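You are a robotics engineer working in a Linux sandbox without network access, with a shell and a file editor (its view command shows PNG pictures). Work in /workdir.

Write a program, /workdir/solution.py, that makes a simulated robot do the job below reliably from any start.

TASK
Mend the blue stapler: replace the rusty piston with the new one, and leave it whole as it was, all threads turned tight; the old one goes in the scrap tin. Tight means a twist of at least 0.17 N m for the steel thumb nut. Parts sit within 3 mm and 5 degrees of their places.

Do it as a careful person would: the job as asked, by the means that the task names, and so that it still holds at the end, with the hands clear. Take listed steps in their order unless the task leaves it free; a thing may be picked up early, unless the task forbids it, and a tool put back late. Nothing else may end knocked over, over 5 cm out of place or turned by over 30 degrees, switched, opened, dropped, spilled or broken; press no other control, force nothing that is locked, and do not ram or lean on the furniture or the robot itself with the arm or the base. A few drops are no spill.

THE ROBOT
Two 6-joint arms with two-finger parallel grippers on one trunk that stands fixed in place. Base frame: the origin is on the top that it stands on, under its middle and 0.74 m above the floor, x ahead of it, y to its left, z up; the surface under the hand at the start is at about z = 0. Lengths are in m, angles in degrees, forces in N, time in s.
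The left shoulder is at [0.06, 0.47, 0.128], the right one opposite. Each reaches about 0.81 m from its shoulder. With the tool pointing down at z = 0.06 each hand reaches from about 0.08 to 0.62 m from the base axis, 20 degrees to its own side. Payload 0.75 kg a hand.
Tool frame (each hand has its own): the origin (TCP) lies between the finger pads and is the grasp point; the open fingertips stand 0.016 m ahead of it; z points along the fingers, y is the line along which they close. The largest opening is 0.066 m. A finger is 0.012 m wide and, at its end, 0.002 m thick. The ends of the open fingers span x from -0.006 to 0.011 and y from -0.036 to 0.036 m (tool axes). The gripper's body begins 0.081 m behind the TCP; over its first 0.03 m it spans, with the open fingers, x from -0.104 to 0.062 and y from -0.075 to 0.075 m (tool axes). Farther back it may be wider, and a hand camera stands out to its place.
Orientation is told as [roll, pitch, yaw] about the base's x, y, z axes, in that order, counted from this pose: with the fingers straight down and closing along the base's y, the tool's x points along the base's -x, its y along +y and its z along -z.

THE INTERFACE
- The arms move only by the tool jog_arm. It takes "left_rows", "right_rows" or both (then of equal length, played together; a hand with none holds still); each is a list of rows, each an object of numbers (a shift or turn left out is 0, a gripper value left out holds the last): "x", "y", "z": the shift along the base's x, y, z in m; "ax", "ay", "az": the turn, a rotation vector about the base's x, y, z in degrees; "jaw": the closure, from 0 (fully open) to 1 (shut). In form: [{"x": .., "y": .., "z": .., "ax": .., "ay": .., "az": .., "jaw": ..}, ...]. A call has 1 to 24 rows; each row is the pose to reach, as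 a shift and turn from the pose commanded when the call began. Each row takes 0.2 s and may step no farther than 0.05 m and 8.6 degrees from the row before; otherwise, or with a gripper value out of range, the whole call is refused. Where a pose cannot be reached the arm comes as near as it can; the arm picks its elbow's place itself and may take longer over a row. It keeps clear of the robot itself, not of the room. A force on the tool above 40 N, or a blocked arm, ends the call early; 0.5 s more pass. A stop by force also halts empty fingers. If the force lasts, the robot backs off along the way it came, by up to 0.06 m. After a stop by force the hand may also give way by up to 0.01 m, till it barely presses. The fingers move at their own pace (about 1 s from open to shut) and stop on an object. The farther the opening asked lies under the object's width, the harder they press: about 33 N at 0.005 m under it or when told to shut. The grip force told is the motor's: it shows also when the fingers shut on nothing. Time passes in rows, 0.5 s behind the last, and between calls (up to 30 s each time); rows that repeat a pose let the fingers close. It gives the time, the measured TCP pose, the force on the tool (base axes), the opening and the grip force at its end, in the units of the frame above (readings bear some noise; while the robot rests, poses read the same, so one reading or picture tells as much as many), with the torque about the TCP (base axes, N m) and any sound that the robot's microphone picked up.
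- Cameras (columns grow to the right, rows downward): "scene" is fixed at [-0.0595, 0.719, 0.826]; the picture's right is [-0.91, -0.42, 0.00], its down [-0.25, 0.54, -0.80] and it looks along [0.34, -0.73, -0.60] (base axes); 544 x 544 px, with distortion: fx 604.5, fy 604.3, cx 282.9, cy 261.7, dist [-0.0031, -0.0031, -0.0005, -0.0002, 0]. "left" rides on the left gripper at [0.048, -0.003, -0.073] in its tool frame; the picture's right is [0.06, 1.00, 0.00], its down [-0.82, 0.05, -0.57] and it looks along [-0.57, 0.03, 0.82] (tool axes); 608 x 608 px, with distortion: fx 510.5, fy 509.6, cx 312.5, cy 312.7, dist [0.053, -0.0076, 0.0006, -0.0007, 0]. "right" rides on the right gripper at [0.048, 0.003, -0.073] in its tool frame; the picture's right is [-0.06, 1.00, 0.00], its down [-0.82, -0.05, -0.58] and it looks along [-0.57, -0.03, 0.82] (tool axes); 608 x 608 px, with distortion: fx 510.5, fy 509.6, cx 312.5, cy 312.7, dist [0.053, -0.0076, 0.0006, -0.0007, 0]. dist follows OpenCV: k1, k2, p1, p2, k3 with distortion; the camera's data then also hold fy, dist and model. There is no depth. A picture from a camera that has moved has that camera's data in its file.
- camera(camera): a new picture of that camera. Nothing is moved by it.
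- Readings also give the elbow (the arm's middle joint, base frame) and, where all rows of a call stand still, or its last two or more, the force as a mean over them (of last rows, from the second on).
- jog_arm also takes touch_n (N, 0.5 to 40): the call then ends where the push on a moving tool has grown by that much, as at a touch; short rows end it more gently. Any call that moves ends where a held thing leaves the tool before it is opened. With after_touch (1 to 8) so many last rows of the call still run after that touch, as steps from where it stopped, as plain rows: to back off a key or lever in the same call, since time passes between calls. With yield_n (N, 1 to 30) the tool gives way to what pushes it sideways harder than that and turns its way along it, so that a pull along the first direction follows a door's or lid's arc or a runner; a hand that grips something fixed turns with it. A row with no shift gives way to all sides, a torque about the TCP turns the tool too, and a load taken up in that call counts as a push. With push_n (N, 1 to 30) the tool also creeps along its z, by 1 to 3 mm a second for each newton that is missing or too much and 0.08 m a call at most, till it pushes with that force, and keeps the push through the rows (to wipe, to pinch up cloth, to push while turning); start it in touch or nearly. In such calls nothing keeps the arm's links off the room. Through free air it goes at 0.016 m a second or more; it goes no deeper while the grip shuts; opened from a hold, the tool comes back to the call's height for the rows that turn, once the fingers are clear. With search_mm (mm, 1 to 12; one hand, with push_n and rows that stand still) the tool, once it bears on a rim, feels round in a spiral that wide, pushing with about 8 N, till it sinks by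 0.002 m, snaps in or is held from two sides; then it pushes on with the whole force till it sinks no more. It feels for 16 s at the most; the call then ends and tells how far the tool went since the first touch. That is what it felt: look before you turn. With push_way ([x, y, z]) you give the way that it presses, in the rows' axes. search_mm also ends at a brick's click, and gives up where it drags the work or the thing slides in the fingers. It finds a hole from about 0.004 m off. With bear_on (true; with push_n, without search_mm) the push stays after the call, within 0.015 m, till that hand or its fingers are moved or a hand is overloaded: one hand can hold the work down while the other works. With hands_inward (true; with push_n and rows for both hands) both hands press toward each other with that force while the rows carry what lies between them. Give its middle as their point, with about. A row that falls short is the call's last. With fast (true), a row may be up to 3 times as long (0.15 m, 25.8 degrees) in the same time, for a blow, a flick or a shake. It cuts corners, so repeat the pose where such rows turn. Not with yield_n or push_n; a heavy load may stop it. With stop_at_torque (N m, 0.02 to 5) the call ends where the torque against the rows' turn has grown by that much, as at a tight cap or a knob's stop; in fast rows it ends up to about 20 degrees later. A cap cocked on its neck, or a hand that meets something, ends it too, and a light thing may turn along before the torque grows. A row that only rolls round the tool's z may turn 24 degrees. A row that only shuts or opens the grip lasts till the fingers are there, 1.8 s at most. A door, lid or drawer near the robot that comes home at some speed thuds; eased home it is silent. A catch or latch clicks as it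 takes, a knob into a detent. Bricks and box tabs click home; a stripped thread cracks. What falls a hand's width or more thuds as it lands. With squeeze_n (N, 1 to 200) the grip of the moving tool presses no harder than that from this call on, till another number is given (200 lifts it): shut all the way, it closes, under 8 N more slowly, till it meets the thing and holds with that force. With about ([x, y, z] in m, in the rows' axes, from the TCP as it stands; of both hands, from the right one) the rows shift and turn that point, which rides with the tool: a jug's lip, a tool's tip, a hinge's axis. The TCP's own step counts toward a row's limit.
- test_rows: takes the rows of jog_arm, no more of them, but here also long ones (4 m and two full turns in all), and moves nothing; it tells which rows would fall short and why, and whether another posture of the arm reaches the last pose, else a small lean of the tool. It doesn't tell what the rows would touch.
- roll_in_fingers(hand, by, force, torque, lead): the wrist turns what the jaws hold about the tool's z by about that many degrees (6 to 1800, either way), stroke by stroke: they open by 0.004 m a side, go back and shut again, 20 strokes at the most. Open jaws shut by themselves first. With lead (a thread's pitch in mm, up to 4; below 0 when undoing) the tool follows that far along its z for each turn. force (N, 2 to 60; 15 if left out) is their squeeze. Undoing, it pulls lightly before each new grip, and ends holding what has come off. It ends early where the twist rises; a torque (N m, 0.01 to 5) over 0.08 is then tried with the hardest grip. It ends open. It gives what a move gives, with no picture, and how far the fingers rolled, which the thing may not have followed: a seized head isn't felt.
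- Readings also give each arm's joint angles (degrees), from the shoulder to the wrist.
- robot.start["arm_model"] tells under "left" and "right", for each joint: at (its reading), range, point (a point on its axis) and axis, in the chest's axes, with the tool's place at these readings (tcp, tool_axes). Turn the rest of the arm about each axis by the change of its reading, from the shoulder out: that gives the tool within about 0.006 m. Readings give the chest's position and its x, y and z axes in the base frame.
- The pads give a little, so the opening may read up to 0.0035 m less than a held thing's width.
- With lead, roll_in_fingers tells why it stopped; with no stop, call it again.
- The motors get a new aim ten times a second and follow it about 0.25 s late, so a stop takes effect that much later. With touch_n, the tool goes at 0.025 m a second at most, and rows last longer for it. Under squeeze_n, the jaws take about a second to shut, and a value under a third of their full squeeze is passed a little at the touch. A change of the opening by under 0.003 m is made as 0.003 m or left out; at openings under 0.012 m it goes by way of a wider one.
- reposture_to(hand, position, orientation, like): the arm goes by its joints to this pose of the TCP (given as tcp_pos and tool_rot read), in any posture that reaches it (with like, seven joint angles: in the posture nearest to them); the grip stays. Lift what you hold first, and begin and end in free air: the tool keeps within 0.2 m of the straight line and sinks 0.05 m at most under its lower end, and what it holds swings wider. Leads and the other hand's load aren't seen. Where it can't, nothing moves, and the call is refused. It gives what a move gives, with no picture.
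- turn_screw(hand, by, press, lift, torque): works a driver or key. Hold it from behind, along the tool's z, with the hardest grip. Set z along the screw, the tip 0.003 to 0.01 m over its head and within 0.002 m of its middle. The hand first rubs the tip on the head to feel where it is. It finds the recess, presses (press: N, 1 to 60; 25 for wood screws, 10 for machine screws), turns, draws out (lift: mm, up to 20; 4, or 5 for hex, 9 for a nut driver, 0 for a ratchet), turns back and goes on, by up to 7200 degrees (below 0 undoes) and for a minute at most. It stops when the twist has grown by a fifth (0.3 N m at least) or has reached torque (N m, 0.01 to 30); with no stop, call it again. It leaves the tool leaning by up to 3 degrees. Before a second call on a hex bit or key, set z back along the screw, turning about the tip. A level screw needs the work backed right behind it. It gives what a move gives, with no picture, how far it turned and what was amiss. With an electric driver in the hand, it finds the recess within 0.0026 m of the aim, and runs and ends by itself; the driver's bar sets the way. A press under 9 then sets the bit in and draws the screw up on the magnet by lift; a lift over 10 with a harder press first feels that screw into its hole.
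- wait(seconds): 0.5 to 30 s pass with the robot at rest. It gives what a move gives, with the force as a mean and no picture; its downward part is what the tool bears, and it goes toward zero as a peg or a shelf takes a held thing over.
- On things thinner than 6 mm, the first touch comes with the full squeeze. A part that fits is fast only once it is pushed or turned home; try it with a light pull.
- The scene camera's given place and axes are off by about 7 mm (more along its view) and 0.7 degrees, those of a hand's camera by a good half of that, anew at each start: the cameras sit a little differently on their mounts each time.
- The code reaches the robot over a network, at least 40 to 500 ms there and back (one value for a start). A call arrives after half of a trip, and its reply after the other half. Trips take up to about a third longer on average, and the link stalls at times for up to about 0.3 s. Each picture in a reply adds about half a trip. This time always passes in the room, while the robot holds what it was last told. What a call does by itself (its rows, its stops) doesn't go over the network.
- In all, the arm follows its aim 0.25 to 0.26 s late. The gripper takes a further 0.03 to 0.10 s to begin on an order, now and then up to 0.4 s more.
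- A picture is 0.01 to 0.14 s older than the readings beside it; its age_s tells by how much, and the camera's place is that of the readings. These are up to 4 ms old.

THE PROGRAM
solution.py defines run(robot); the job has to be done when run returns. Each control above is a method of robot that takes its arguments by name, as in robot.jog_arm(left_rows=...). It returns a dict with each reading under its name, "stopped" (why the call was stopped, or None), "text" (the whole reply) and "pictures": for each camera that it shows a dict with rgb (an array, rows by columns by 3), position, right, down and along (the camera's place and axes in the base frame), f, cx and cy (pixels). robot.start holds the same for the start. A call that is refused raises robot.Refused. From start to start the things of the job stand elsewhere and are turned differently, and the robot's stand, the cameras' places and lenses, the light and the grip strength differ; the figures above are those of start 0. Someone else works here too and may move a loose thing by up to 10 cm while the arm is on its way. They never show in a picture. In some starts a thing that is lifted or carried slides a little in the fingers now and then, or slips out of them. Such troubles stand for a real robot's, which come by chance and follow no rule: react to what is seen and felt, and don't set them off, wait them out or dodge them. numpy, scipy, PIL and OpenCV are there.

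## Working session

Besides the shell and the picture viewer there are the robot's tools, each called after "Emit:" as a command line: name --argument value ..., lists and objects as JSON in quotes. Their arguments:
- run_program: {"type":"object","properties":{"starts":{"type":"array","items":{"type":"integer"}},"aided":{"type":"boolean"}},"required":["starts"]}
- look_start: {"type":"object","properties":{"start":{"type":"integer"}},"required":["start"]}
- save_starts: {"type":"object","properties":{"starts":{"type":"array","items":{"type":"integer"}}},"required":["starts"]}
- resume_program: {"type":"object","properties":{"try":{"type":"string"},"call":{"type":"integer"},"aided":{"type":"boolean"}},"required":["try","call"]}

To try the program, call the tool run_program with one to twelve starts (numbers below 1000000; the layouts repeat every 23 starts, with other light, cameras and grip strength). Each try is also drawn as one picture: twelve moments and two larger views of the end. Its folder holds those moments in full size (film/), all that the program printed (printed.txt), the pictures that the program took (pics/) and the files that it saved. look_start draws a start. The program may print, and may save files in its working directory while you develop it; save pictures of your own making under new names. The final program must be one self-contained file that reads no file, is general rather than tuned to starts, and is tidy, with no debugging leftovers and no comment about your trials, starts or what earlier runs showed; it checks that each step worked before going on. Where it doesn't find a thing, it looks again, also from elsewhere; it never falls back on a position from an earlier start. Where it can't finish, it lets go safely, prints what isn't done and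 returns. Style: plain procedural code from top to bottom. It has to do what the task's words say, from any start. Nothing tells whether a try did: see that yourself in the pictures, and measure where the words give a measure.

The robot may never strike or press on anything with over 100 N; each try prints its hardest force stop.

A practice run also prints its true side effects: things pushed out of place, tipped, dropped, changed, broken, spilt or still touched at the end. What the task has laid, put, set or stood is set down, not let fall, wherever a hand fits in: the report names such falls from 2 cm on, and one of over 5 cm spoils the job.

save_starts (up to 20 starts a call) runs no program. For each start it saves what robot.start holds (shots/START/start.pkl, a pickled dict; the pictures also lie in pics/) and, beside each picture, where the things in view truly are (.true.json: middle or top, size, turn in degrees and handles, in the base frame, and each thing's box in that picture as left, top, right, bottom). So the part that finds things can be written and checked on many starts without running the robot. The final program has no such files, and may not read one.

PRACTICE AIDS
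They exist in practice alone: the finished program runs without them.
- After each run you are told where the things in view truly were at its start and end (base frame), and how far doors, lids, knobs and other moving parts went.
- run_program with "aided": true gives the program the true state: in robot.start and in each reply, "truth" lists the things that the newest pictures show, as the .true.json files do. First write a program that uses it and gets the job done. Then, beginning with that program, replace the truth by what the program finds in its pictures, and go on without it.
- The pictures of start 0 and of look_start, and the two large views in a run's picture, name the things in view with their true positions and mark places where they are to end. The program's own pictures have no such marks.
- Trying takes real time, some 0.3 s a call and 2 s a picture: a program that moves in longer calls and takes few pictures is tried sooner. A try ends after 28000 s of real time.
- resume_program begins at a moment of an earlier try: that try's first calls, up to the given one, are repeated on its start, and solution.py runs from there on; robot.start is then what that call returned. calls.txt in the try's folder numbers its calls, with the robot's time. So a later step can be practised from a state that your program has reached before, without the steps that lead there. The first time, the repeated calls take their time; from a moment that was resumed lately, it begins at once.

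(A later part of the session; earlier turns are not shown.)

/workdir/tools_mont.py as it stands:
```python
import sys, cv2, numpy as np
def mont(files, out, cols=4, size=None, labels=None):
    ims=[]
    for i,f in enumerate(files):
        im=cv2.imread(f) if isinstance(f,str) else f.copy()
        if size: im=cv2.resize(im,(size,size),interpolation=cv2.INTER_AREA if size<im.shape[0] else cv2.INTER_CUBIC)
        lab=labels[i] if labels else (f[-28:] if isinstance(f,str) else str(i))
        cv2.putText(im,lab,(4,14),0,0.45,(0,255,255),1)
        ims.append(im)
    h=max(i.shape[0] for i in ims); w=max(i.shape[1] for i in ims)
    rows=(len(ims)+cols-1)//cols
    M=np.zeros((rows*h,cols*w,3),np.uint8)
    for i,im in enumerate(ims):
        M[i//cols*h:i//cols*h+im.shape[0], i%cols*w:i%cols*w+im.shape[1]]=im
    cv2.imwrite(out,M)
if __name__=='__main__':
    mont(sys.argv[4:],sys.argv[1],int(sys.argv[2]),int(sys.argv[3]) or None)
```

```bash
cd /workdir; python3 -c "
import cv2
a=cv2.imread('shots/4/pics/000_scene.png')[0:360,120:490]
cv2.imwrite('tmp/a.png',cv2.resize(a,None,fx=3.5,fy=3.5,interpolation=cv2.INTER_CUBIC))
"; python3 tools_mont.py tmp/m3.png 3 0 $(for i in 1 9 12 13 17 21; do echo shots/$i/pics/000_right.png; done); cat shots/21/pics/000_right.true.json
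```

```text
{"time_s": 0.0, "things": [{"name": "new piston", "centre": [0.36, -0.289, 0.062], "size": [0.031, 0.031, 0.084], "yaw": -90.0, "tilt": 0, "foot_top_z": [0.02, 0.104], "box": [396, 107, 446, 159]}, {"name": "stapler head cover", "centre": [0.32, -0.03, 0.169], "size": [0.09, 0.052, 0.024], "yaw": -90.0, "tilt": 0, "foot_top_z": [0.157, 0.181]}, {"name": "steel thumb nut", "centre": [0.32, 0.004, 0.188], "size": [0.025, 0.025, 0.014], "yaw": -90.0, "tilt": 0, "foot_top_z": [0.181, 0.195]}, {"name": "steel thumb nut", "centre": [0.32, -0.064, 0.188], "size": [0.025, 0.025, 0.014], "yaw": -90.0, "tilt": 0, "foot_top_z": [0.181, 0.195]}, {"name": "scrap tin", "top": [0.225, -0.315, 0.016], "size": [0.128, 0.088], "yaw": -90.0}, {"name": "scrap tin", "centre": [0.225, -0.315, 0.025], "size": [0.14, 0.1, 0.025], "yaw": -90.0, "tilt": 0, "foot_top_z": [0.012, 0.037]}, {"name": "clamped air stapler", "centre": [0.32, -0.099, 0.103], "size": [0.248, 0.11, 0.181], "yaw": -90.0, "tilt": 0, "foot_top_z": [0.012, 0.193], "box": [530, -4, 630, 125]}, {"name": "seat foam", "centre": [0.48, 0.6, 0.032], "corners": [[0.705, 0.793, 0.02], [0.284, 0.823, 0.02], [0.255, 0.406, 0.02], [0.676, 0.377, 0.02]], "top_z": 0.057}, {"name": "bare seat pad", "centre": [0.48, 0.6, 0.008], "size": [0.45, 0.455, 0.015], "yaw": -94.0, "tilt": 0, "foot_top_z": [0.0, 0.015]}, {"name": "service board", "centre": [0.3, -0.08, 0.031], "size": [0.68, 0.3, 0.062], "yaw": -90.0, "tilt": 0, "foot_top_z": [0.0, 0.062], "box": [223, -4, 630, 228]}, {"name": "staple strip", "centre": [0.568, -0.35, 0.009], "size": [0.011, 0.07, 0.01], "yaw": -85.0, "tilt": 0, "foot_top_z": [0.004, 0.014], "box": [336, 300, 357, 362]}, {"name": "staple box", "centre": [0.569, -0.376, 0.014], "size": [0.09, 0.13, 0.028],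 "yaw": -87.0, "tilt": 0, "foot_top_z": [0.0, 0.028], "box": [263, 271, 371, 395]}, {"name": "staple strip", "centre": [0.573, -0.376, 0.009], "size": [0.011, 0.07, 0.01], "yaw": -88.0, "tilt": 0, "foot_top_z": [0.004, 0.014], "box": [312, 305, 331, 367]}, {"name": "staple strip", "centre": [0.579, -0.401, 0.009], "size": [0.011, 0.07, 0.01], "yaw": -84.0, "tilt": 0, "foot_top_z": [0.004, 0.014], "box": [284, 311, 310, 371]}]}
```

View /workdir/tmp/a.png

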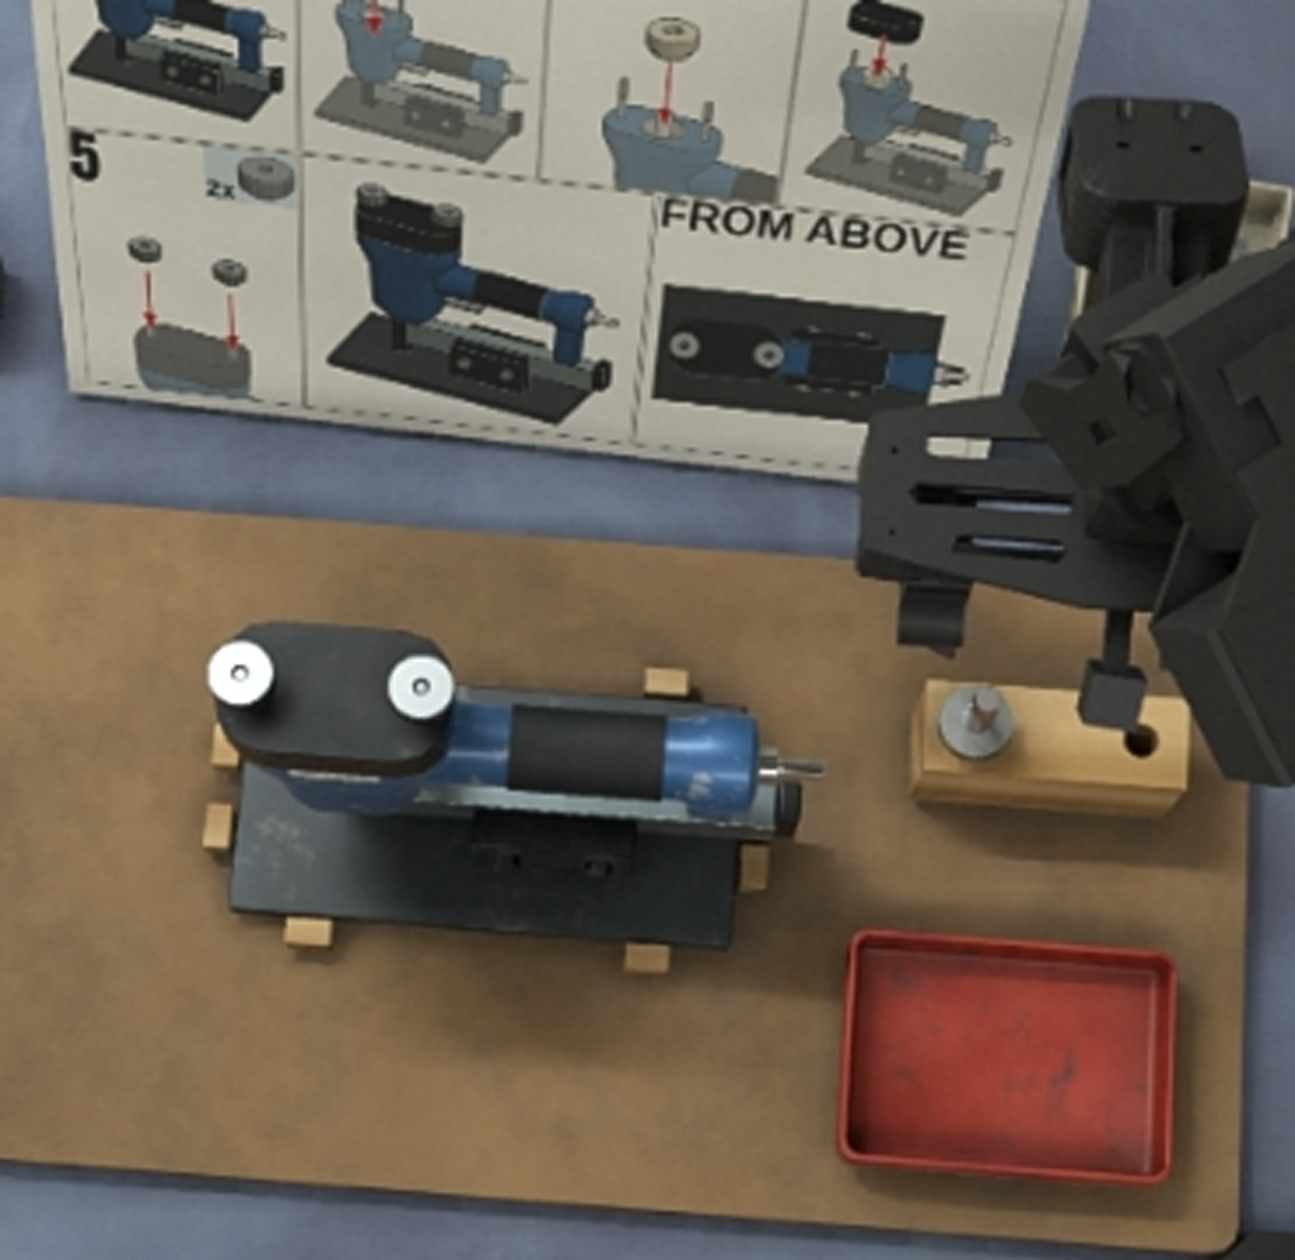

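View /workdir/tmp/m3.png

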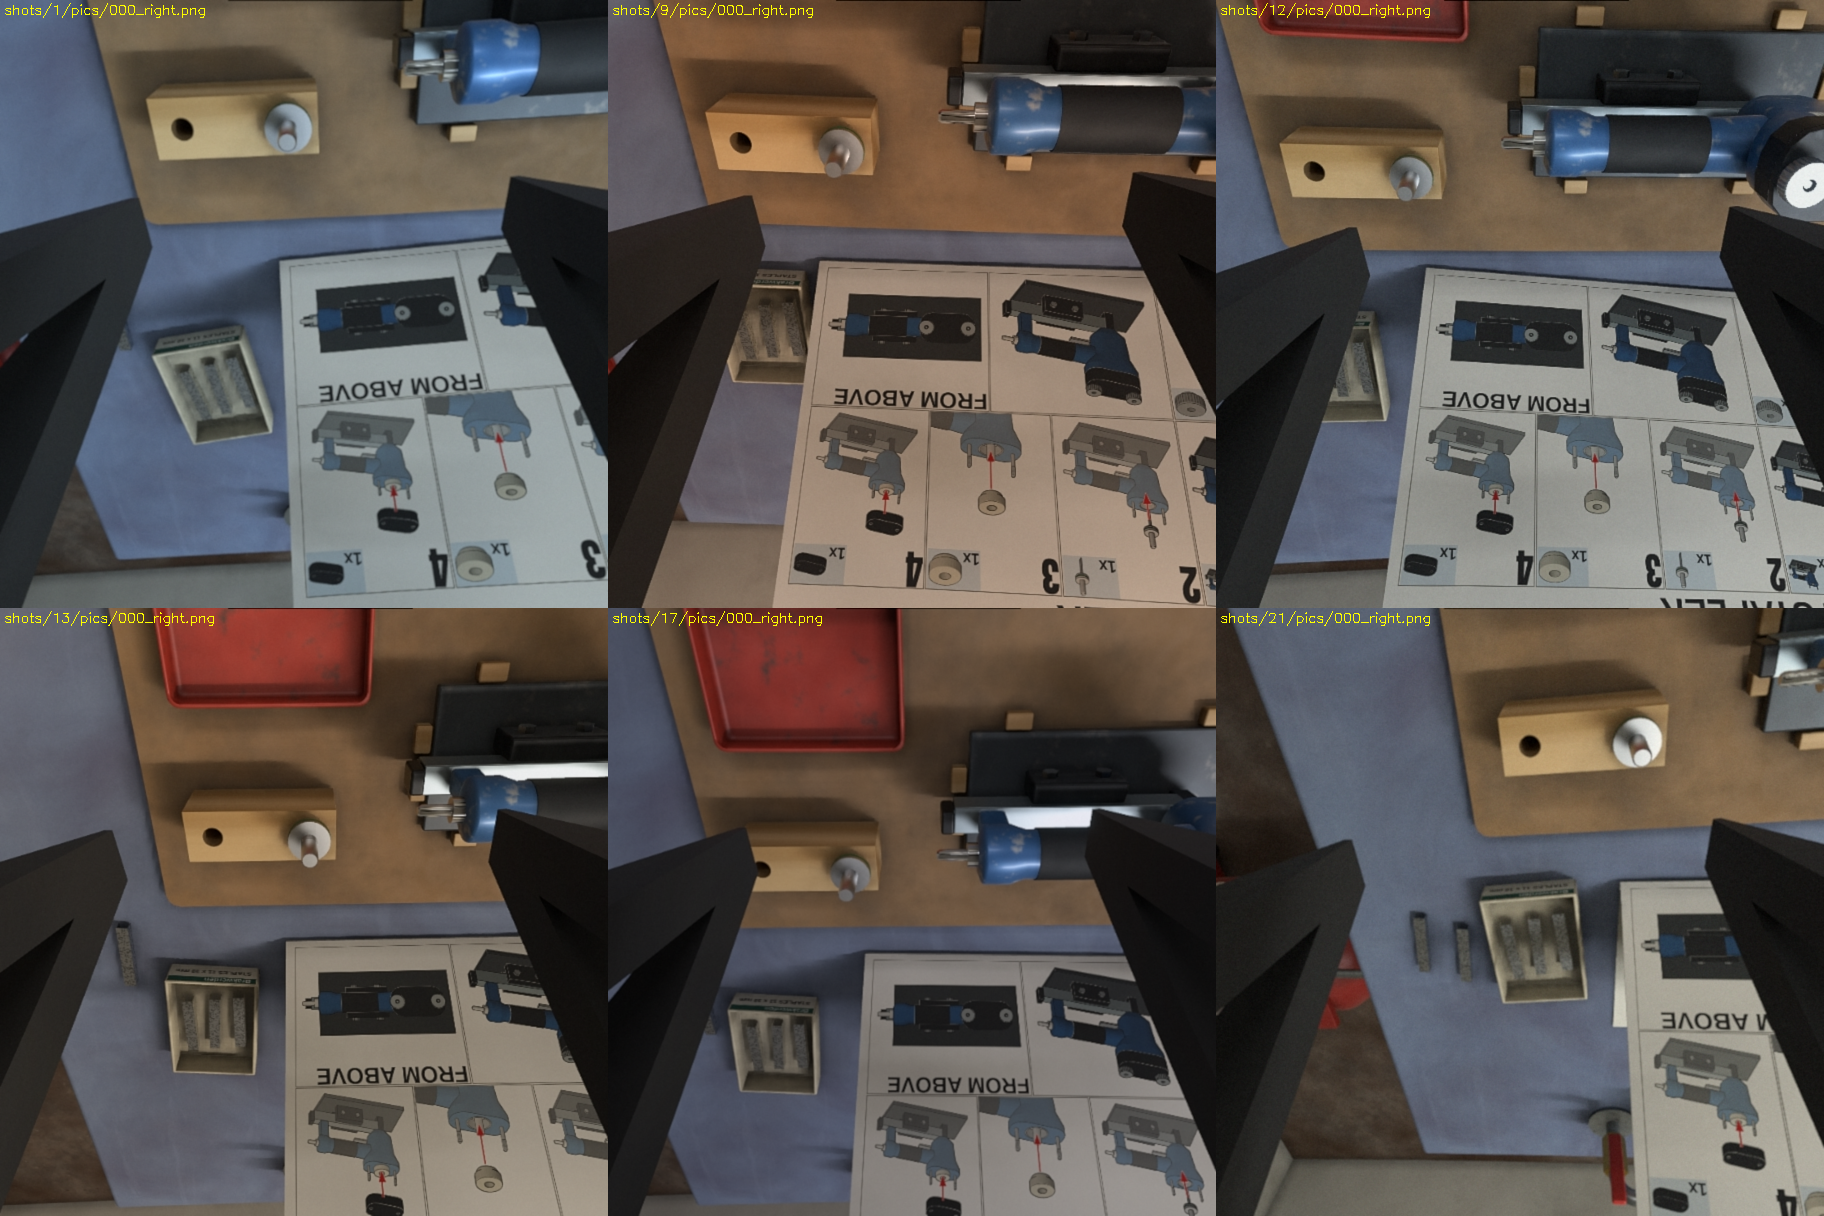

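```bash
cd /workdir; cat > solution.py <<'E'
import numpy as np, os, sys, time, pickle
from scipy.spatial.transform import Rotation as Rot
R0=np.diag([-1.,1,-1])
def tool_R(rpy): return Rot.from_euler('xyz',rpy,degrees=True).as_matrix()@R0
def run(robot):
    print(os.getcwd(), os.listdir('.'), os.path.exists('/workdir/tools_mont.py'), dir(robot))
    st={'r':robot.start}
    log=[]
    def go(h,p,rpy,jaw=None):
        r=st['r']
        dp=np.array(p)-r[h+'_tcp_pos']
        rv=Rot.from_matrix(tool_R(rpy)@tool_R(r[h+'_tool_rot']).T).as_rotvec(degrees=True)
        n=int(max(np.ceil(np.linalg.norm(dp)/0.03),np.ceil(np.linalg.norm(rv)/6),1))
        rows=[dict(zip(['x','y','z','ax','ay','az'],map(float,np.r_[dp,rv]*(i+1)/n))) for i in range(n)]
        if jaw is not None:
            for q in rows: q['jaw']=jaw
        t=time.time()
        r=robot.jog_arm(**{h+'_rows':rows})
        st['r']=r
        print('GO',h,p,rpy,'real',round(time.time()-t,2),list(r['pictures'].keys()))
        print(r['text'])
        log.append({k:v for k,v in r.items() if k!='pictures'})
        return r
    print(robot.start.get('truth'))
    r=robot.test_rows(right_rows=[dict(x=0.03,y=0.3,z=-0.13)])
    print(r)
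    go('right',[0.33,-0.15,0.32],[0,0,0])
    go('right',[0.33,-0.08,0.28],[0,-15,0])
    go('right',[0.31,-0.064,0.24],[0,0,0])
    go('right',[0.32,-0.064,0.22],[0,0,0])
    go('right',[0.32,-0.03,0.24],[0,-10,60])
    go('right',[0.32,0.004,0.23],[0,-20,60])
    go('right',[0.32,0.004,0.23],[0,0,60])
    r=robot.camera(camera='scene'); print(r['text'], r.keys())
    r=robot.camera(camera='left'); print(r['text'])
    go('right',[0.33,-0.15,0.30],[0,-10,0])
    go('right',[0.42,-0.15,0.25],[0,-15,0])
    go('right',[0.42,-0.05,0.25],[0,-25,0])
    go('right',[0.33,-0.25,0.25],[0,0,0],0.5)
    go('right',[0.36,-0.289,0.14],[0,0,0],0.7)
    go('right',[0.36,-0.289,0.20],[0,0,0],1.0)
    pickle.dump(log,open('log.pkl','wb'))
E
```

```text
(no output)
```

Emit:
run_program --starts '[0]' --aided true

```text
start 0: the program ran to its end; ended at 21 s after 16 calls; force stops 0; side effects: none; picture: runs/003_start0/film.png
truly, at the start (base frame, m): new piston middle [0.36, -0.289, 0.062], turned -90.0 degrees; stapler head cover middle [0.32, -0.03, 0.169], turned -90.0 degrees; steel thumb nut middle [0.32, 0.004, 0.188], turned -90.0 degrees; steel thumb nut middle [0.32, -0.064, 0.188], turned -90.0 degrees; scrap tin top [0.225, -0.315, 0.016], turned -90.0 degrees; scrap tin middle [0.225, -0.315, 0.025], turned -90.0 degrees; seat foam middle [0.48, 0.6, 0.032]; clamped air stapler middle [0.32, -0.099, 0.103], turned -90.0 degrees; bare seat pad middle [0.48, 0.6, 0.008], turned -94.0 degrees; service board middle [0.3, -0.08, 0.031], turned -90.0 degrees; pliers middle [0.571, 0.305, 0.008], turned -2.0 degrees
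truly, at the end (base frame, m): new piston middle [0.36, -0.289, 0.062], turned -90.0 degrees; stapler head cover middle [0.32, -0.03, 0.169], turned -90.0 degrees; steel thumb nut middle [0.32, 0.004, 0.188], turned -90.0 degrees; steel thumb nut middle [0.32, -0.064, 0.188], turned -90.0 degrees; scrap tin top [0.225, -0.315, 0.016], turned -90.0 degrees; scrap tin middle [0.225, -0.315, 0.025], turned -90.0 degrees; clamped air stapler middle [0.32, -0.099, 0.103], turned -90.0 degrees; service board middle [0.3, -0.08, 0.031], turned -90.0 degrees; stapler leaflet middle [0.581, -0.11, 0.133], turned -95.0 degrees; staple box middle [0.584, -0.387, 0.014], turned -91.0 degrees; staple strip middle [0.538, -0.461, 0.005], turned -86.0 degrees; staple strip middle [0.591, -0.413, 0.009], turned -88.0 degrees; staple strip middle [0.541, -0.51, 0.005], turned -102.0 degrees; seat foam middle [0.48, 0.6, 0.032]; bare seat pad middle [0.48, 0.6, 0.008], turned -94.0 degrees; pliers middle [0.571, 0.305, 0.008], turned -2.0 degrees
.0, -220.0]
chest position: [0.0001, 0.0001, 0.128]
chest axes: [[1.0, 0.0, 0.0], [0.0, 1.0, 0.0], [0.0, 0.0, 1.0]]
GO right [0.33, -0.25, 0.25] [0, 0, 0] real 2.15 []
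clock: 18.4
left_tcp_pos: [0.3006, 0.4708, 0.3256]
left_tool_rot: [-0.1, 0.5, -0.1]
left_force: [0.2, -0.8, -0.5]
left_ft_torque: [-0.02, 0.01, 0.07]
left_width: 0.066
left_gripper_force: 0.0
left_joint angles: [-0.2, -19.2, 0.0, 90.8, 0.1, 108.9, -0.3]
left_elbow: [0.018, 0.4701, 0.4308]
right_tcp_pos: [0.3356, -0.2437, 0.2466]
right_tool_rot: [-0.9, -0.1, -0.5]
right_force: [3.4, 3.5, 1.4]
right_ft_torque: [0.0, -0.08, 0.03]
right_width: 0.033
right_gripper_force: 0.0
right_joint angles: [39.8, -0.1, 0.0, 86.6, -0.7, 94.1, 40.2]
right_elbow: [0.105, -0.432, 0.4279]
right joints allow a turn about the tool's z of: [130.0, -210.0]
chest position: [0.0001, 0.0001, 0.128]
chest axes: [[1.0, 0.0, 0.0], [0.0, 1.0, 0.0], [0.0, 0.0, 1.0]]
GO right [0.36, -0.289, 0.14] [0, 0, 0] real 1.24 []
clock: 19.8
left_tcp_pos: [0.3006, 0.4708, 0.3256]
left_tool_rot: [-0.1, 0.5, -0.1]
left_force: [-0.2, 0.3, -0.2]
left_ft_torque: [0.02, -0.01, 0.02]
left_width: 0.066
left_gripper_force: 0.1
left_joint angles: [-0.2, -19.2, 0.0, 90.8, 0.1, 108.9, -0.3]
left_elbow: [0.018, 0.4701, 0.4308]
right_tcp_pos: [0.3531, -0.2933, 0.1478]
right_tool_rot: [0.7, -0.2, 0.0]
right_force: [1.2, 0.6, 1.1]
right_ft_torque: [-0.04, 0.06, 0.02]
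right_width: 0.02
right_gripper_force: 0.1
right_joint angles: [30.8, -1.4, 0.0, 107.3, 0.6, 73.7, 30.5]
right_elbow: [0.1049, -0.443, 0.4291]
right joints allow a turn about the tool's z of: [140.0, -200.0]
chest position: [0.0001, 0.0001, 0.128]
chest axes: [[1.0, 0.0, 0.0], [0.0, 1.0, 0.0], [0.0, 0.0, 1.0]]
GO right [0.36, -0.289, 0.2] [0, 0, 0] real 0.85 []
clock: 20.8
left_tcp_pos: [0.3006, 0.4708, 0.3256]
left_tool_rot: [-0.1, 0.5, -0.1]
left_force: [-0.6, 0.2, 0.0]
left_ft_torque: [-0.01, -0.03, 0.0]
left_width: 0.066
left_gripper_force: 0.0
left_joint angles: [-0.2, -19.2, 0.0, 90.8, 0.1, 108.9, -0.3]
left_elbow: [0.018, 0.4701, 0.4308]
right_tcp_pos: [0.3587, -0.2901, 0.1944]
right_tool_rot: [0.3, 0.6, 0.1]
right_force: [-1.1, -1.1, -2.2]
right_ft_torque: [0.04, -0.02, 0.04]
right_width: 0.0
right_gripper_force: 25.8
right_joint angles: [30.7, -1.4, 0.0, 98.1, 0.6, 83.6, 30.5]
right_elbow: [0.1049, -0.443, 0.4291]
right joints allow a turn about the tool's z of: [140.0, -200.0]
chest position: [0.0001, 0.0001, 0.128]
chest axes: [[1.0, 0.0, 0.0], [0.0, 1.0, 0.0], [0.0, 0.0, 1.0]]
```

```bash
cd /workdir; ls -R runs/003_start0; cat runs/003_start0/calls.txt; grep -v -E "^left_|^chest" runs/003_start0/printed.txt | cut -c1-900
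```

```text
runs/003_start0:
calls.txt
film
film.png
log.pkl
pics
printed.txt
solution.py

runs/003_start0/film:
00_0s.png
01_0s.png
02_5s.png
03_5s.png
04_10s.png
05_10s.png
06_10s.png
07_10s.png
08_16s.png
09_16s.png
10_21s.png
11_21s.png

runs/003_start0/pics:
000_left.json
000_left.png
000_right.json
000_right.png
000_scene.json
000_scene.png
011_scene.json
011_scene.png
012_left.json
012_left.png
1 0.1 s test_rows
2 1.9 s jog_arm
3 3.1 s jog_arm
4 4.3 s jog_arm
5 5.1 s jog_arm
6 7.9 s jog_arm
7 8.9 s jog_arm
8 10.2 s jog_arm
9 10.3 s camera
10 10.5 s camera
11 13.3 s jog_arm
12 14.8 s jog_arm
13 16.2 s jog_arm
14 18.4 s jog_arm
15 19.8 s jog_arm
16 20.8 s jog_arm
/workdir/runs/003_start0 ['.link', 'solution.py', 'printed.txt', 'pics'] True ['Refused', '__class__', '__delattr__', '__dict__', '__dir__', '__doc__', '__eq__', '__firstlineno__', '__format__', '__ge__', '__getattr__', '__getattribute__', '__getstate__', '__gt__', '__hash__', '__init__', '__init_subclass__', '__le__', '__lt__', '__module__', '__ne__', '__new__', '__reduce__', '__reduce_ex__', '__repr__', '__setattr__', '__sizeof__', '__static_attributes__', '__str__', '__subclasshook__', '__weakref__', '_answer', '_n', 'start']
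[{'name': 'new piston', 'centre': [0.36, -0.289, 0.062], 'size': [0.031, 0.031, 0.084], 'yaw': -90.0, 'tilt': 0, 'foot_top_z': [0.02, 0.104]}, {'name': 'stapler head cover', 'centre': [0.32, -0.03, 0.169], 'size': [0.09, 0.052, 0.024], 'yaw': -90.0, 'tilt': 0, 'foot_top_z': [0.157, 0.181]}, {'name': 'steel thumb nut', 'centre': [0.32, 0.004, 0.188], 'size': [0.025, 0.025, 0.014], 'yaw': -90.0, 'tilt': 0, 'foot_top_z': [0.181, 0.195]}, {'name': 'steel thumb nut', 'centre': [0.32, -0.064, 0.188], 'size': [0.025, 0.025, 0.014], 'yaw': -90.0, 'tilt': 0, 'foot_top_z': [0.181, 0.195]}, {'name': 'scrap tin', 'top': [0.225, -0.315, 0.016], 'size': [0.128, 0.088], 'yaw': -90.0}, {'name': 'scrap tin', 'centre': [0.225, -0.315, 0.025], 'size': [0.14, 0.1, 0.025], 'yaw': -90.0, 'tilt': 0, 'foot_top_z': [0.012, 0.037]}, {'name': 'seat foam', 'centre': [0.48, 0.6, 0.032], 'corners': [[0.705, 0.793, 0.
{'stopped': None, 'text': 'right hand would fall short: row 1 (row 1: the arm is stretched; short by 0.026 m and 0.0 degrees; no clear posture reaches the last pose from here; it does with the tool turned by [30.0, 0.0, 0.0] degrees about the base axes)', 'right hand would fall short': 'row 1 (row 1: the arm is stretched; short by 0.026 m and 0.0 degrees; no clear posture reaches the last pose from here; it does with the tool turned by [30.0, 0.0, 0.0] degrees about the base axes)', 'truth': [{'name': 'new piston', 'centre': [0.36, -0.289, 0.062], 'size': [0.031, 0.031, 0.084], 'yaw': -90.0, 'tilt': 0, 'foot_top_z': [0.02, 0.104]}, {'name': 'stapler head cover', 'centre': [0.32, -0.03, 0.169], 'size': [0.09, 0.052, 0.024], 'yaw': -90.0, 'tilt': 0, 'foot_top_z': [0.157, 0.181]}, {'name': 'steel thumb nut', 'centre': [0.32, 0.004, 0.188], 'size': [0.025, 0.025, 0.014], 'yaw': -90.0, 'tilt'
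GO right [0.33, -0.15, 0.32] [0, 0, 0] real 1.63 []
clock: 1.9
right_tcp_pos: [0.3295, -0.1545, 0.3185]
right_tool_rot: [-0.3, 0.1, -0.2]
right_force: [-3.6, -5.1, -4.1]
right_ft_torque: [-0.03, -0.01, -0.01]
right_width: 0.066
right_gripper_force: 0.1
right_joint angles: [49.6, 16.1, 0.0, 50.6, -0.1, 113.6, 49.7]
right_elbow: [0.1509, -0.3629, 0.3999]
right joints allow a turn about the tool's z of: [120.0, -220.0]
GO right [0.33, -0.08, 0.28] [0, -15, 0] real 1.13 []
clock: 3.1
right_tcp_pos: [0.3284, -0.0789, 0.2847]
right_tool_rot: [0.4, -15.1, 0.6]
right_force: [0.5, 0.6, 2.1]
right_ft_torque: [-0.07, 0.07, 0.02]
right_width: 0.066
right_gripper_force: 0.0
right_joint angles: [60.9, 20.0, 0.0, 53.0, -13.0, 98.9, 57.3]
right_elbow: [0.1369, -0.331, 0.3899]
right joints allow a turn about the tool's z of: [110.0, -230.0]
GO right [0.31, -0.064, 0.24] [0, 0, 0] real 1.11 []
clock: 4.3
right_tcp_pos: [0.309, -0.062, 0.2352]
right_tool_rot: [-0.6, -0.7, 0.1]
right_force: [-3.4, -6.9, -2.9]
right_ft_torque: [0.06, -0.12, -0.02]
right_width: 0.066
right_gripper_force: 0.0
right_joint angles: [59.0, 26.0, 0.0, 51.7, -0.9, 102.4, 58.6]
right_elbow: [0.1549, -0.3109, 0.3711]
right joints allow a turn about the tool's z of: [110.0, -230.0]
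GO right [0.32, -0.064, 0.22] [0, 0, 0] real 0.7 []
clock: 5.1
right_tcp_pos: [0.3203, -0.0634, 0.2238]
right_tool_rot: [0.4, 0.2, -0.4]
right_force: [0.3, 0.5, 2.9]
right_ft_torque: [-0.09, 0.04, -0.06]
right_width: 0.066
right_gripper_force: 0.0
right_joint angles: [57.2, 26.5, 0.0, 53.3, 0.4, 100.1, 57.7]
right_elbow: [0.1612, -0.3131, 0.37]
right joints allow a turn about the tool's z of: [110.0, -230.0]
GO right [0.32, -0.03, 0.24] [0, -10, 60] real 2.77 []
clock: 7.9
right_tcp_pos: [0.3224, -0.0321, 0.2299]
right_tool_rot: [0.5, -8.3, 59.4]
right_force: [-1.5, -2.7, -2.2]
right_ft_torque: [-0.1, 0.01, -0.01]
right_width: 0.066
right_gripper_force: 0.1
right_joint angles: [58.8, 26.5, 0.0, 52.5, 0.5, 92.8, -0.6]
right_elbow: [0.1571, -0.31, 0.3699]
right joints allow a turn about the tool's z of: [170.0, -170.0]
GO right [0.32, 0.004, 0.23] [0, -20, 60] real 0.92 []
clock: 8.9
right_tcp_pos: [0.3209, 0.008, 0.2163]
right_tool_rot: [0.1, -18.7, 60.5]
right_force: [3.3, 7.1, 1.7]
right_ft_torque: [-0.1, 0.02, 0.02]
right_width: 0.066
right_gripper_force: 0.0
right_joint angles: [61.4, 25.4, 0.0, 58.5, -0.2, 77.4, 0.9]
right_elbow: [0.147, -0.3099, 0.3743]
right joints allow a turn about the tool's z of: [170.0, -170.0]
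GO right [0.32, 0.004, 0.23] [0, 0, 60] real 1.24 []
clock: 10.2
right_tcp_pos: [0.3174, 0.0031, 0.2453]
right_tool_rot: [-0.1, -6.3, 60.4]
right_force: [-1.6, -2.5, -0.9]
right_ft_torque: [0.08, -0.06, 0.01]
right_width: 0.066
right_gripper_force: 0.0
right_joint angles: [61.5, 45.6, 0.0, 14.8, -0.3, 113.4, 1.0]
right_elbow: [0.1821, -0.2449, 0.2949]
right hand out of reach, approached as far as the arm can: row 4 (row 4: the arm is stretched; short by 0.003 m and 4.0 degrees)
right joints allow a turn about the tool's z of: [170.0, -170.0]
taken dict_keys(['stopped', 'text', 'taken', 'truth', 'pictures'])
taken
GO right [0.33, -0.15, 0.3] [0, -10, 0] real 2.74 []
clock: 13.3
right_tcp_pos: [0.3323, -0.144, 0.2897]
right_tool_rot: [-1.6, -9.5, 0.5]
right_force: [3.5, 4.6, 2.3]
right_ft_torque: [0.07, 0.0, 0.03]
right_width: 0.066
right_gripper_force: 0.1
right_joint angles: [54.2, 11.7, 0.0, 63.5, -8.7, 100.4, 51.8]
right_elbow: [0.1301, -0.374, 0.41]
right joints allow a turn about the tool's z of: [120.0, -220.0]
GO right [0.42, -0.15, 0.25] [0, -15, 0] real 1.24 []
clock: 14.8
right_tcp_pos: [0.4154, -0.1572, 0.2642]
right_tool_rot: [1.2, -15.9, -0.8]
right_force: [-2.0, -2.4, 0.1]
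right_ft_torque: [-0.03, 0.08, 0.0]
right_width: 0.066
right_gripper_force: 0.0
right_joint angles: [45.8, 15.2, 0.0, 64.3, -10.6, 88.5, 45.5]
right_elbow: [0.1549, -0.3721, 0.4021]
right joints allow a turn about the tool's z of: [130.0, -220.0]
GO right [0.42, -0.05, 0.25] [0, -25, 0] real 1.3 []
clock: 16.2
right_tcp_pos: [0.422, -0.0515, 0.2453]
right_tool_rot: [-0.3, -24.6, 0.6]
right_force: [-4.3, -6.5, -3.7]
right_ft_torque: [0.05, -0.03, 0.05]
right_width: 0.066
right_gripper_force: 0.1
right_joint angles: [56.3, 33.2, 0.0, 41.3, -20.3, 91.2, 52.7]
right_elbow: [0.1789, -0.292, 0.347]
right joints allow a turn about the tool's z of: [120.0, -220.0]
GO right [0.33, -0.25, 0.25] [0, 0, 0] real 2.15 []
clock: 18.4
right_tcp_pos: [0.3356, -0.2437, 0.2466]
right_tool_rot: [-0.9, -0.1, -0.5]
right_force: [3.4, 3.5, 1.4]
right_ft_torque: [0.0, -0.08, 0.03]
right_width: 0.033
right_gripper_force: 0.0
right_joint angles: [39.8, -0.1, 0.0, 86.6, -0.7, 94.1, 40.2]
right_elbow: [0.105, -0.432, 0.4279]
right joints allow a turn about the tool's z of: [130.0, -210.0]
GO right [0.36, -0.289, 0.14] [0, 0, 0] real 1.24 []
clock: 19.8
right_tcp_pos: [0.3531, -0.2933, 0.1478]
right_tool_rot: [0.7, -0.2, 0.0]
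right_force: [1.2, 0.6, 1.1]
right_ft_torque: [-0.04, 0.06, 0.02]
right_width: 0.02
right_gripper_force: 0.1
right_joint angles: [30.8, -1.4, 0.0, 107.3, 0.6, 73.7, 30.5]
right_elbow: [0.1049, -0.443, 0.4291]
right joints allow a turn about the tool's z of: [140.0, -200.0]
GO right [0.36, -0.289, 0.2] [0, 0, 0] real 0.85 []
clock: 20.8
right_tcp_pos: [0.3587, -0.2901, 0.1944]
right_tool_rot: [0.3, 0.6, 0.1]
right_force: [-1.1, -1.1, -2.2]
right_ft_torque: [0.04, -0.02, 0.04]
right_width: 0.0
right_gripper_force: 25.8
right_joint angles: [30.7, -1.4, 0.0, 98.1, 0.6, 83.6, 30.5]
right_elbow: [0.1049, -0.443, 0.4291]
right joints allow a turn about the tool's z of: [140.0, -200.0]
```

View /workdir/runs/003_start0/film.png

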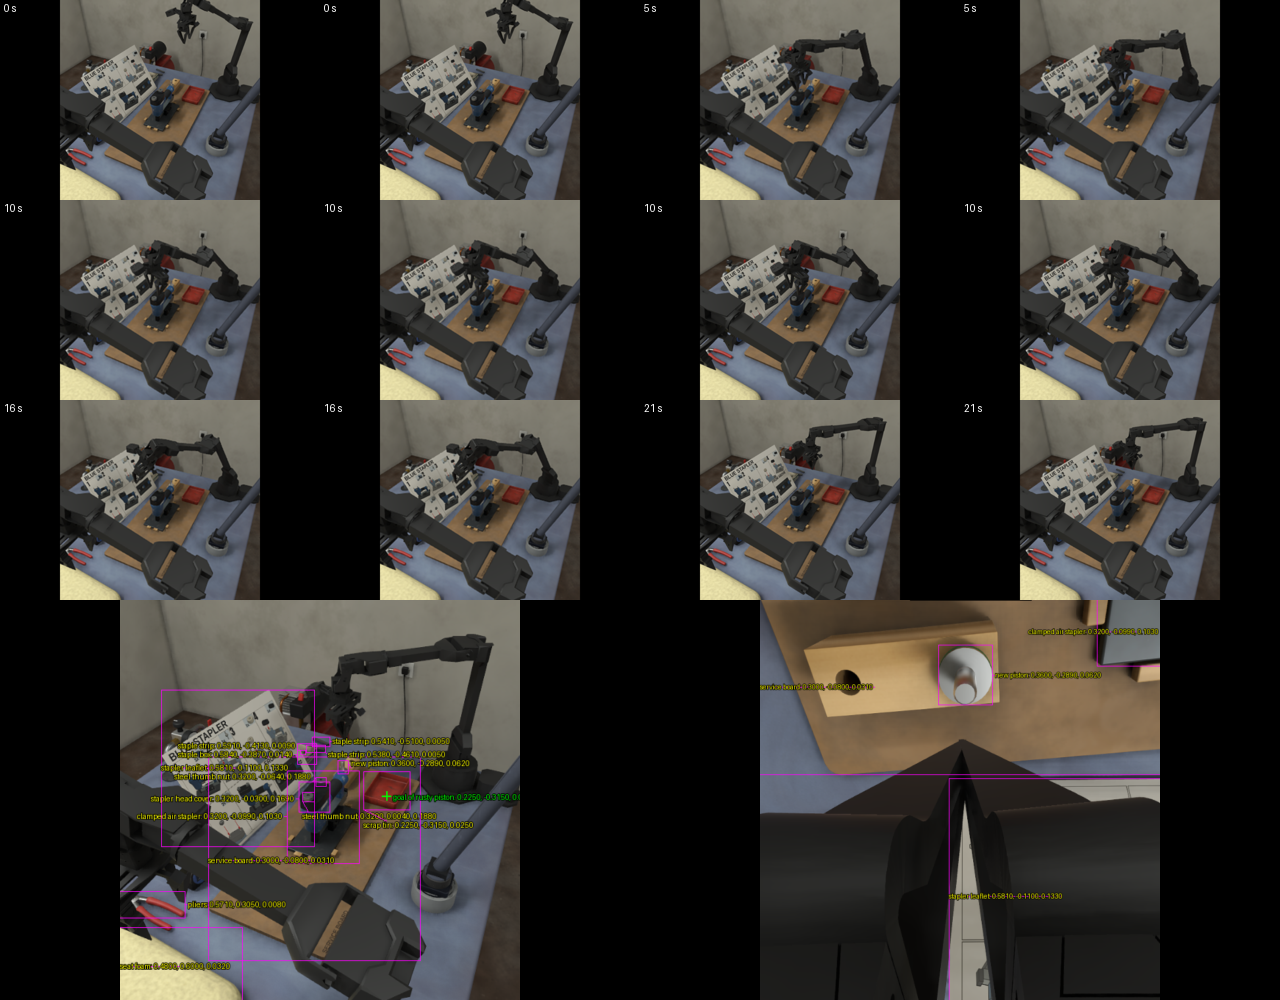

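```bash
cd /workdir; mkdir -p dev; cat > dev/lib0.py <<'E'
import numpy as np, pickle, time, cv2
from scipy.spatial.transform import Rotation as Rot
np.set_printoptions(precision=4,suppress=True,linewidth=200)
R0=np.diag([-1.,1,-1])
J6=[0,1,3,4,5,6]
def tool_R(rpy): return Rot.from_euler('xyz',rpy,degrees=True).as_matrix()@R0
def rpy_of(R): return Rot.from_matrix(R@R0).as_euler('xyz',degrees=True)
def rotv(v): return Rot.from_rotvec(v,degrees=True).as_matrix()
def vrot(R): return Rot.from_matrix(R).as_rotvec(degrees=True)
def T(R,p):
    M=np.eye(4); M[:3,:3]=R; M[:3,3]=p; return M
def pose(r,h): return T(tool_R(r[h+'_tool_rot']),r[h+'_tcp_pos'])
class Kin:
    def __init__(s,start,h):
        m=start['arm_model'][h]
        s.at=np.array(m['at'])[J6]; s.pt=np.array(m['point'])[J6]+np.array([0,0,0.128]); s.ax=np.array(m['axis'])[J6]
        s.ax/=np.linalg.norm(s.ax,axis=1)[:,None]
        s.T0=T(Rot.from_matrix(np.array(m['tool_axes']).T).as_matrix(),np.array(m['tcp'])+[0,0,0.128])
    def fk(s,q,jac=False):
        M=np.eye(4); ps=[];axs=[]
        for i in range(6):
            ps.append(M[:3,:3]@s.pt[i]+M[:3,3]); axs.append(M[:3,:3]@s.ax[i])
            R=rotv(s.ax[i]*(q[i]-s.at[i]))
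            M=M@T(R,s.pt[i]-R@s.pt[i])
        M=M@s.T0
        if not jac: return M
        J=np.array([np.r_[np.cross(a,M[:3,3]-p),a] for p,a in zip(ps,axs)]).T
        return M,J
    def ik(s,M,q0):
        q=np.array(q0,float)
        for _ in range(60):
            F,J=s.fk(q,True)
            e=np.r_[M[:3,3]-F[:3,3],np.radians(vrot(M[:3,:3]@F[:3,:3].T))]
            if np.linalg.norm(e)<1e-7: break
            d=np.degrees(np.linalg.solve(J.T@J+1e-6*np.eye(6),J.T@e))
            q+=d*min(1,15/np.abs(d).max())
        return q
def joints(r,h): return np.array(r[h+'_joint angles'])[J6]
E
python3 -c "
import sys; sys.path.insert(0,'dev')
from lib0 import *
st=pickle.load(open('shots/0/start.pkl','rb')); L=pickle.load(open('runs/003_start0/log.pkl','rb'))
K=Kin(st,'right')
for r in L:
    q=joints(r,'right'); F,J=K.fk(q,True); P=pose(r,'right')
    print((F[:3,3]-P[:3,3])*1000, vrot(F[:3,:3]@P[:3,:3].T), J.T@np.r_[r['right_force'],r['right_ft_torque']])
for s in (13,17):
    st=pickle.load(open(f'shots/{s}/start.pkl','rb')); print(st['arm_model']['right']['point'])
"
```

```text
[-0.2887  0.2217  0.1663] [ 0.0044 -0.0217  0.0122] [-0.2464  0.5321  1.646  -0.1315  1.2533  0.0105]
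[ 0.0464 -0.1948 -0.3395] [-0.0653  0.0296 -0.0419] [-0.0144 -0.7762 -0.644  -0.0754 -0.1229 -0.037 ]
[-0.2326 -0.0584  0.5346] [ 0.0504 -0.0472  0.0645] [-0.3495  0.4465  1.7771 -0.1956  1.4161  0.0222]
[ 0.1199 -0.0994 -0.495 ] [-0.113   0.0326 -0.0759] [-0.0517 -1.2471 -0.8453 -0.0183 -0.0203  0.0606]
[ 0.495  -0.6394 -0.431 ] [-0.0933 -0.049  -0.0297] [-0.0639  0.9     1.235  -0.07    0.7635  0.0048]
[ 0.6157  0.0141 -0.1497] [ 0.0365 -0.0189 -0.0515] [ 0.2993 -0.1402 -1.7482  0.0691 -1.4896 -0.0297]
[ 0.4922 -0.3245 -0.3276] [-0.0745 -0.0183 -0.0796] [ 0.1217  0.0395  0.3046  0.0306  0.5083 -0.0108]
[-0.1586  0.4174 -0.3192] [-0.0601  0.0348  0.0778] [ 0.1394 -0.0993 -1.4533 -0.0037 -1.2457 -0.0185]
[ 0.0516 -0.0774  0.3539] [ 0.0638 -0.0743  0.0543] [-0.2276 -0.3953  0.4717 -0.0357  0.6818 -0.0066]
[ 0.4196 -0.0551 -0.291 ] [-0.0096 -0.054   0.014 ] [-0.5064  1.0619  1.9723  0.1134  1.6199 -0.0241]
[-0.2022 -0.1254  0.1184] [-0.029   0.0609  0.0074] [ 0.2249  0.0157 -1.3582  0.0501 -1.0278 -0.029 ]
[-0.2359  0.1056 -0.3368] [-0.0104  0.1043  0.0877] [-0.0164 -0.2782 -0.6241 -0.0252 -0.1966 -0.0194]
[0.4544 0.0318 0.2481] [ 0.0512 -0.0832 -0.0134] [-0.0911  0.6299  0.9694 -0.0616  0.2614 -0.0404]
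[[0.06, -0.47, -0.048], [0.06, -0.47, 0.0], [0.06, -0.47, 0.0], [0.0814, -0.4541, 0.3047], [0.2292, -0.3442, 0.3828], [0.3031, -0.2893, 0.4219], [0.3022, -0.29, 0.3171]]
[[0.06, -0.47, -0.048], [0.06, -0.47, 0.0], [0.06, -0.47, 0.0], [0.0874, -0.4386, 0.303], [0.2081, -0.3004, 0.3825], [0.2685, -0.2313, 0.4222], [0.2679, -0.2321, 0.3175]]
```

```bash
cd /workdir; cat >> dev/lib0.py <<'E'
class Dev:
    """tracks the commanded pose, logs everything"""
    def __init__(s,robot,start=None):
        s.rb=robot; s.r=robot.start; s.log=[]
        start=start or robot.start
        s.K={h:Kin(start,h) for h in ('left','right')} if 'arm_model' in start else None
        s.cmd={h:pose(s.r,h) for h in ('left','right')}
        s.np=0
    def rec(s,kind,r,**kw):
        s.log.append(dict(kind=kind,r={k:v for k,v in r.items() if k!='pictures'},cmd={h:s.cmd[h].copy() for h in s.cmd},**kw))
    def rows(s,h,Ms,jaw=None):
        C=s.cmd[h]; out=[]
        for M in Ms:
            d=dict(zip(['x','y','z','ax','ay','az'],map(float,np.r_[M[:3,3]-C[:3,3],vrot(M[:3,:3]@C[:3,:3].T)])))
            if jaw is not None: d['jaw']=jaw
            out.append(d)
        return out
    def path(s,A,B,step=0.03,ang=7):
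        dp=B[:3,3]-A[:3,3]; rv=vrot(B[:3,:3]@A[:3,:3].T)
        n=int(max(np.ceil(np.linalg.norm(dp)/step),np.ceil(np.linalg.norm(rv)/ang),1))
        return [T(rotv(rv*(i+1)/n)@A[:3,:3],A[:3,3]+dp*(i+1)/n) for i in range(n)]
    def play(s,h,Ms,jaw=None,**kw):
        while Ms:
            part,Ms=Ms[:24],Ms[24:]
            r=s.rb.jog_arm(**{h+'_rows':s.rows(h,part,jaw)},**kw)
            s.r=r; s.cmd[h]=part[-1].copy()
            s.rec('jog',r,h=h,kw=kw)
            extra=[l for l in r['text'].split('\n') if not l.startswith(('left_','right_','chest','clock')) and 'joints allow' not in l]
            if extra: print('   !',extra)
            if r['stopped']:
                s.cmd[h]=pose(r,h); break
        return r
    def to(s,h,M,jaw=None,step=0.03,**kw): return s.play(h,s.path(s.cmd[h],M,step),jaw,**kw)
    def go(s,h,p,rpy,jaw=None,**kw): return s.to(h,T(tool_R(rpy),p),jaw,**kw)
    def pic(s,c,tag=''):
        r=s.rb.camera(camera=c); p=r['pictures'][c]
        s.log.append(dict(kind='pic',cam=c,pic=p,tag=tag,r={k:v for k,v in s.r.items() if k!='pictures'},truth=r.get('truth'),cmd={h:s.cmd[h].copy() for h in s.cmd}))
        cv2.imwrite('p%03d_%s%s.png'%(s.np,c,tag),p['rgb'][...,::-1]); s.np+=1
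        return p
    def show(s,h,tag=''):
        r=s.r
        print(tag,'t',r['clock'],'p',np.array(r[h+'_tcp_pos']),'rot',r[h+'_tool_rot'],'F',r[h+'_force'],'M',r[h+'_ft_torque'],'w',r[h+'_width'],r[h+'_gripper_force'],'q',r[h+'_joint angles'],'stop',r['stopped'])
    def save(s): pickle.dump(dict(log=s.log,start=s.rb.start),open('log.pkl','wb'))
E
cat > solution.py <<'E'
import sys; sys.path.insert(0,'/workdir/dev')
from lib0 import *
def run(robot):
    D=Dev(robot); h='right'; K=D.K[h]
    x0=[t for t in robot.start['truth'] if t['name']=='stapler head cover'][0]['centre'][0]
    try:
        views=[([x0,-0.15,0.32],[0,0,0]),([x0+0.03,-0.08,0.28],[0,-15,0]),([x0+0.02,-0.064,0.25],[10,0,0]),([x0,-0.064,0.22],[5,0,0]),
          ([x0,-0.03,0.24],[0,-15,60]),([x0,0.004,0.23],[0,-20,60]),([x0,0.004,0.23],[0,-20,90]),([x0,-0.064,0.23],[0,-10,90]),([x0,-0.10,0.25],[0,-10,90]),
          ([x0-0.04,-0.03,0.22],[0,-50,60]),([x0-0.06,-0.03,0.2],[0,-60,20]),([x0+0.05,-0.15,0.3],[0,-10,0]),([x0+0.08,-0.10,0.26],[0,-20,0]),
          ([x0-0.03,-0.2,0.30],[0,0,0]),([x0-0.05,-0.3,0.25],[0,0,0]),([x0+0.04,-0.289,0.14],[0,0,0]),([x0+0.0,-0.289,0.12],[0,-45,0]),([x0+0.04,-0.289,0.16],[0,0,60]),([x0+0.04,-0.289,0.16],[0,0,-60]),
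          ([x0-0.1,-0.15,0.2],[0,0,0]),([x0-0.1,-0.1,0.15],[0,0,60]),([x0-0.1,-0.1,0.15],[0,-40,30]),([x0-0.1,-0.1,0.27],[0,0,30])]
        for p,rpy in views:
            D.go(h,p,rpy); D.show(h); D.pic(h)
        for jaw in (0.25,0.5,0.75,1.0,0.0):
            D.to(h,D.cmd[h],jaw); D.show(h); D.pic(h,'_jaw')
        D.go(h,[x0-0.02,-0.1,0.26],[0,-10,50])
        rng=np.random.default_rng(0)
        q0=K.ik(D.cmd[h],joints(D.r,h)); q=q0.copy()
        for i in range(90):
            amp=[0.15,0.4,1.2][i//10%3]
            q=q0+(q-q0)*0.85+rng.normal(size=6)*amp*np.array([.7,.7,1,1,1,1])
            D.to(h,K.fk(q))
        for j in range(3):
            D.r=robot.wait(seconds=1); D.show(h)
    finally:
        D.save()
E
```

```text
(no output)
```

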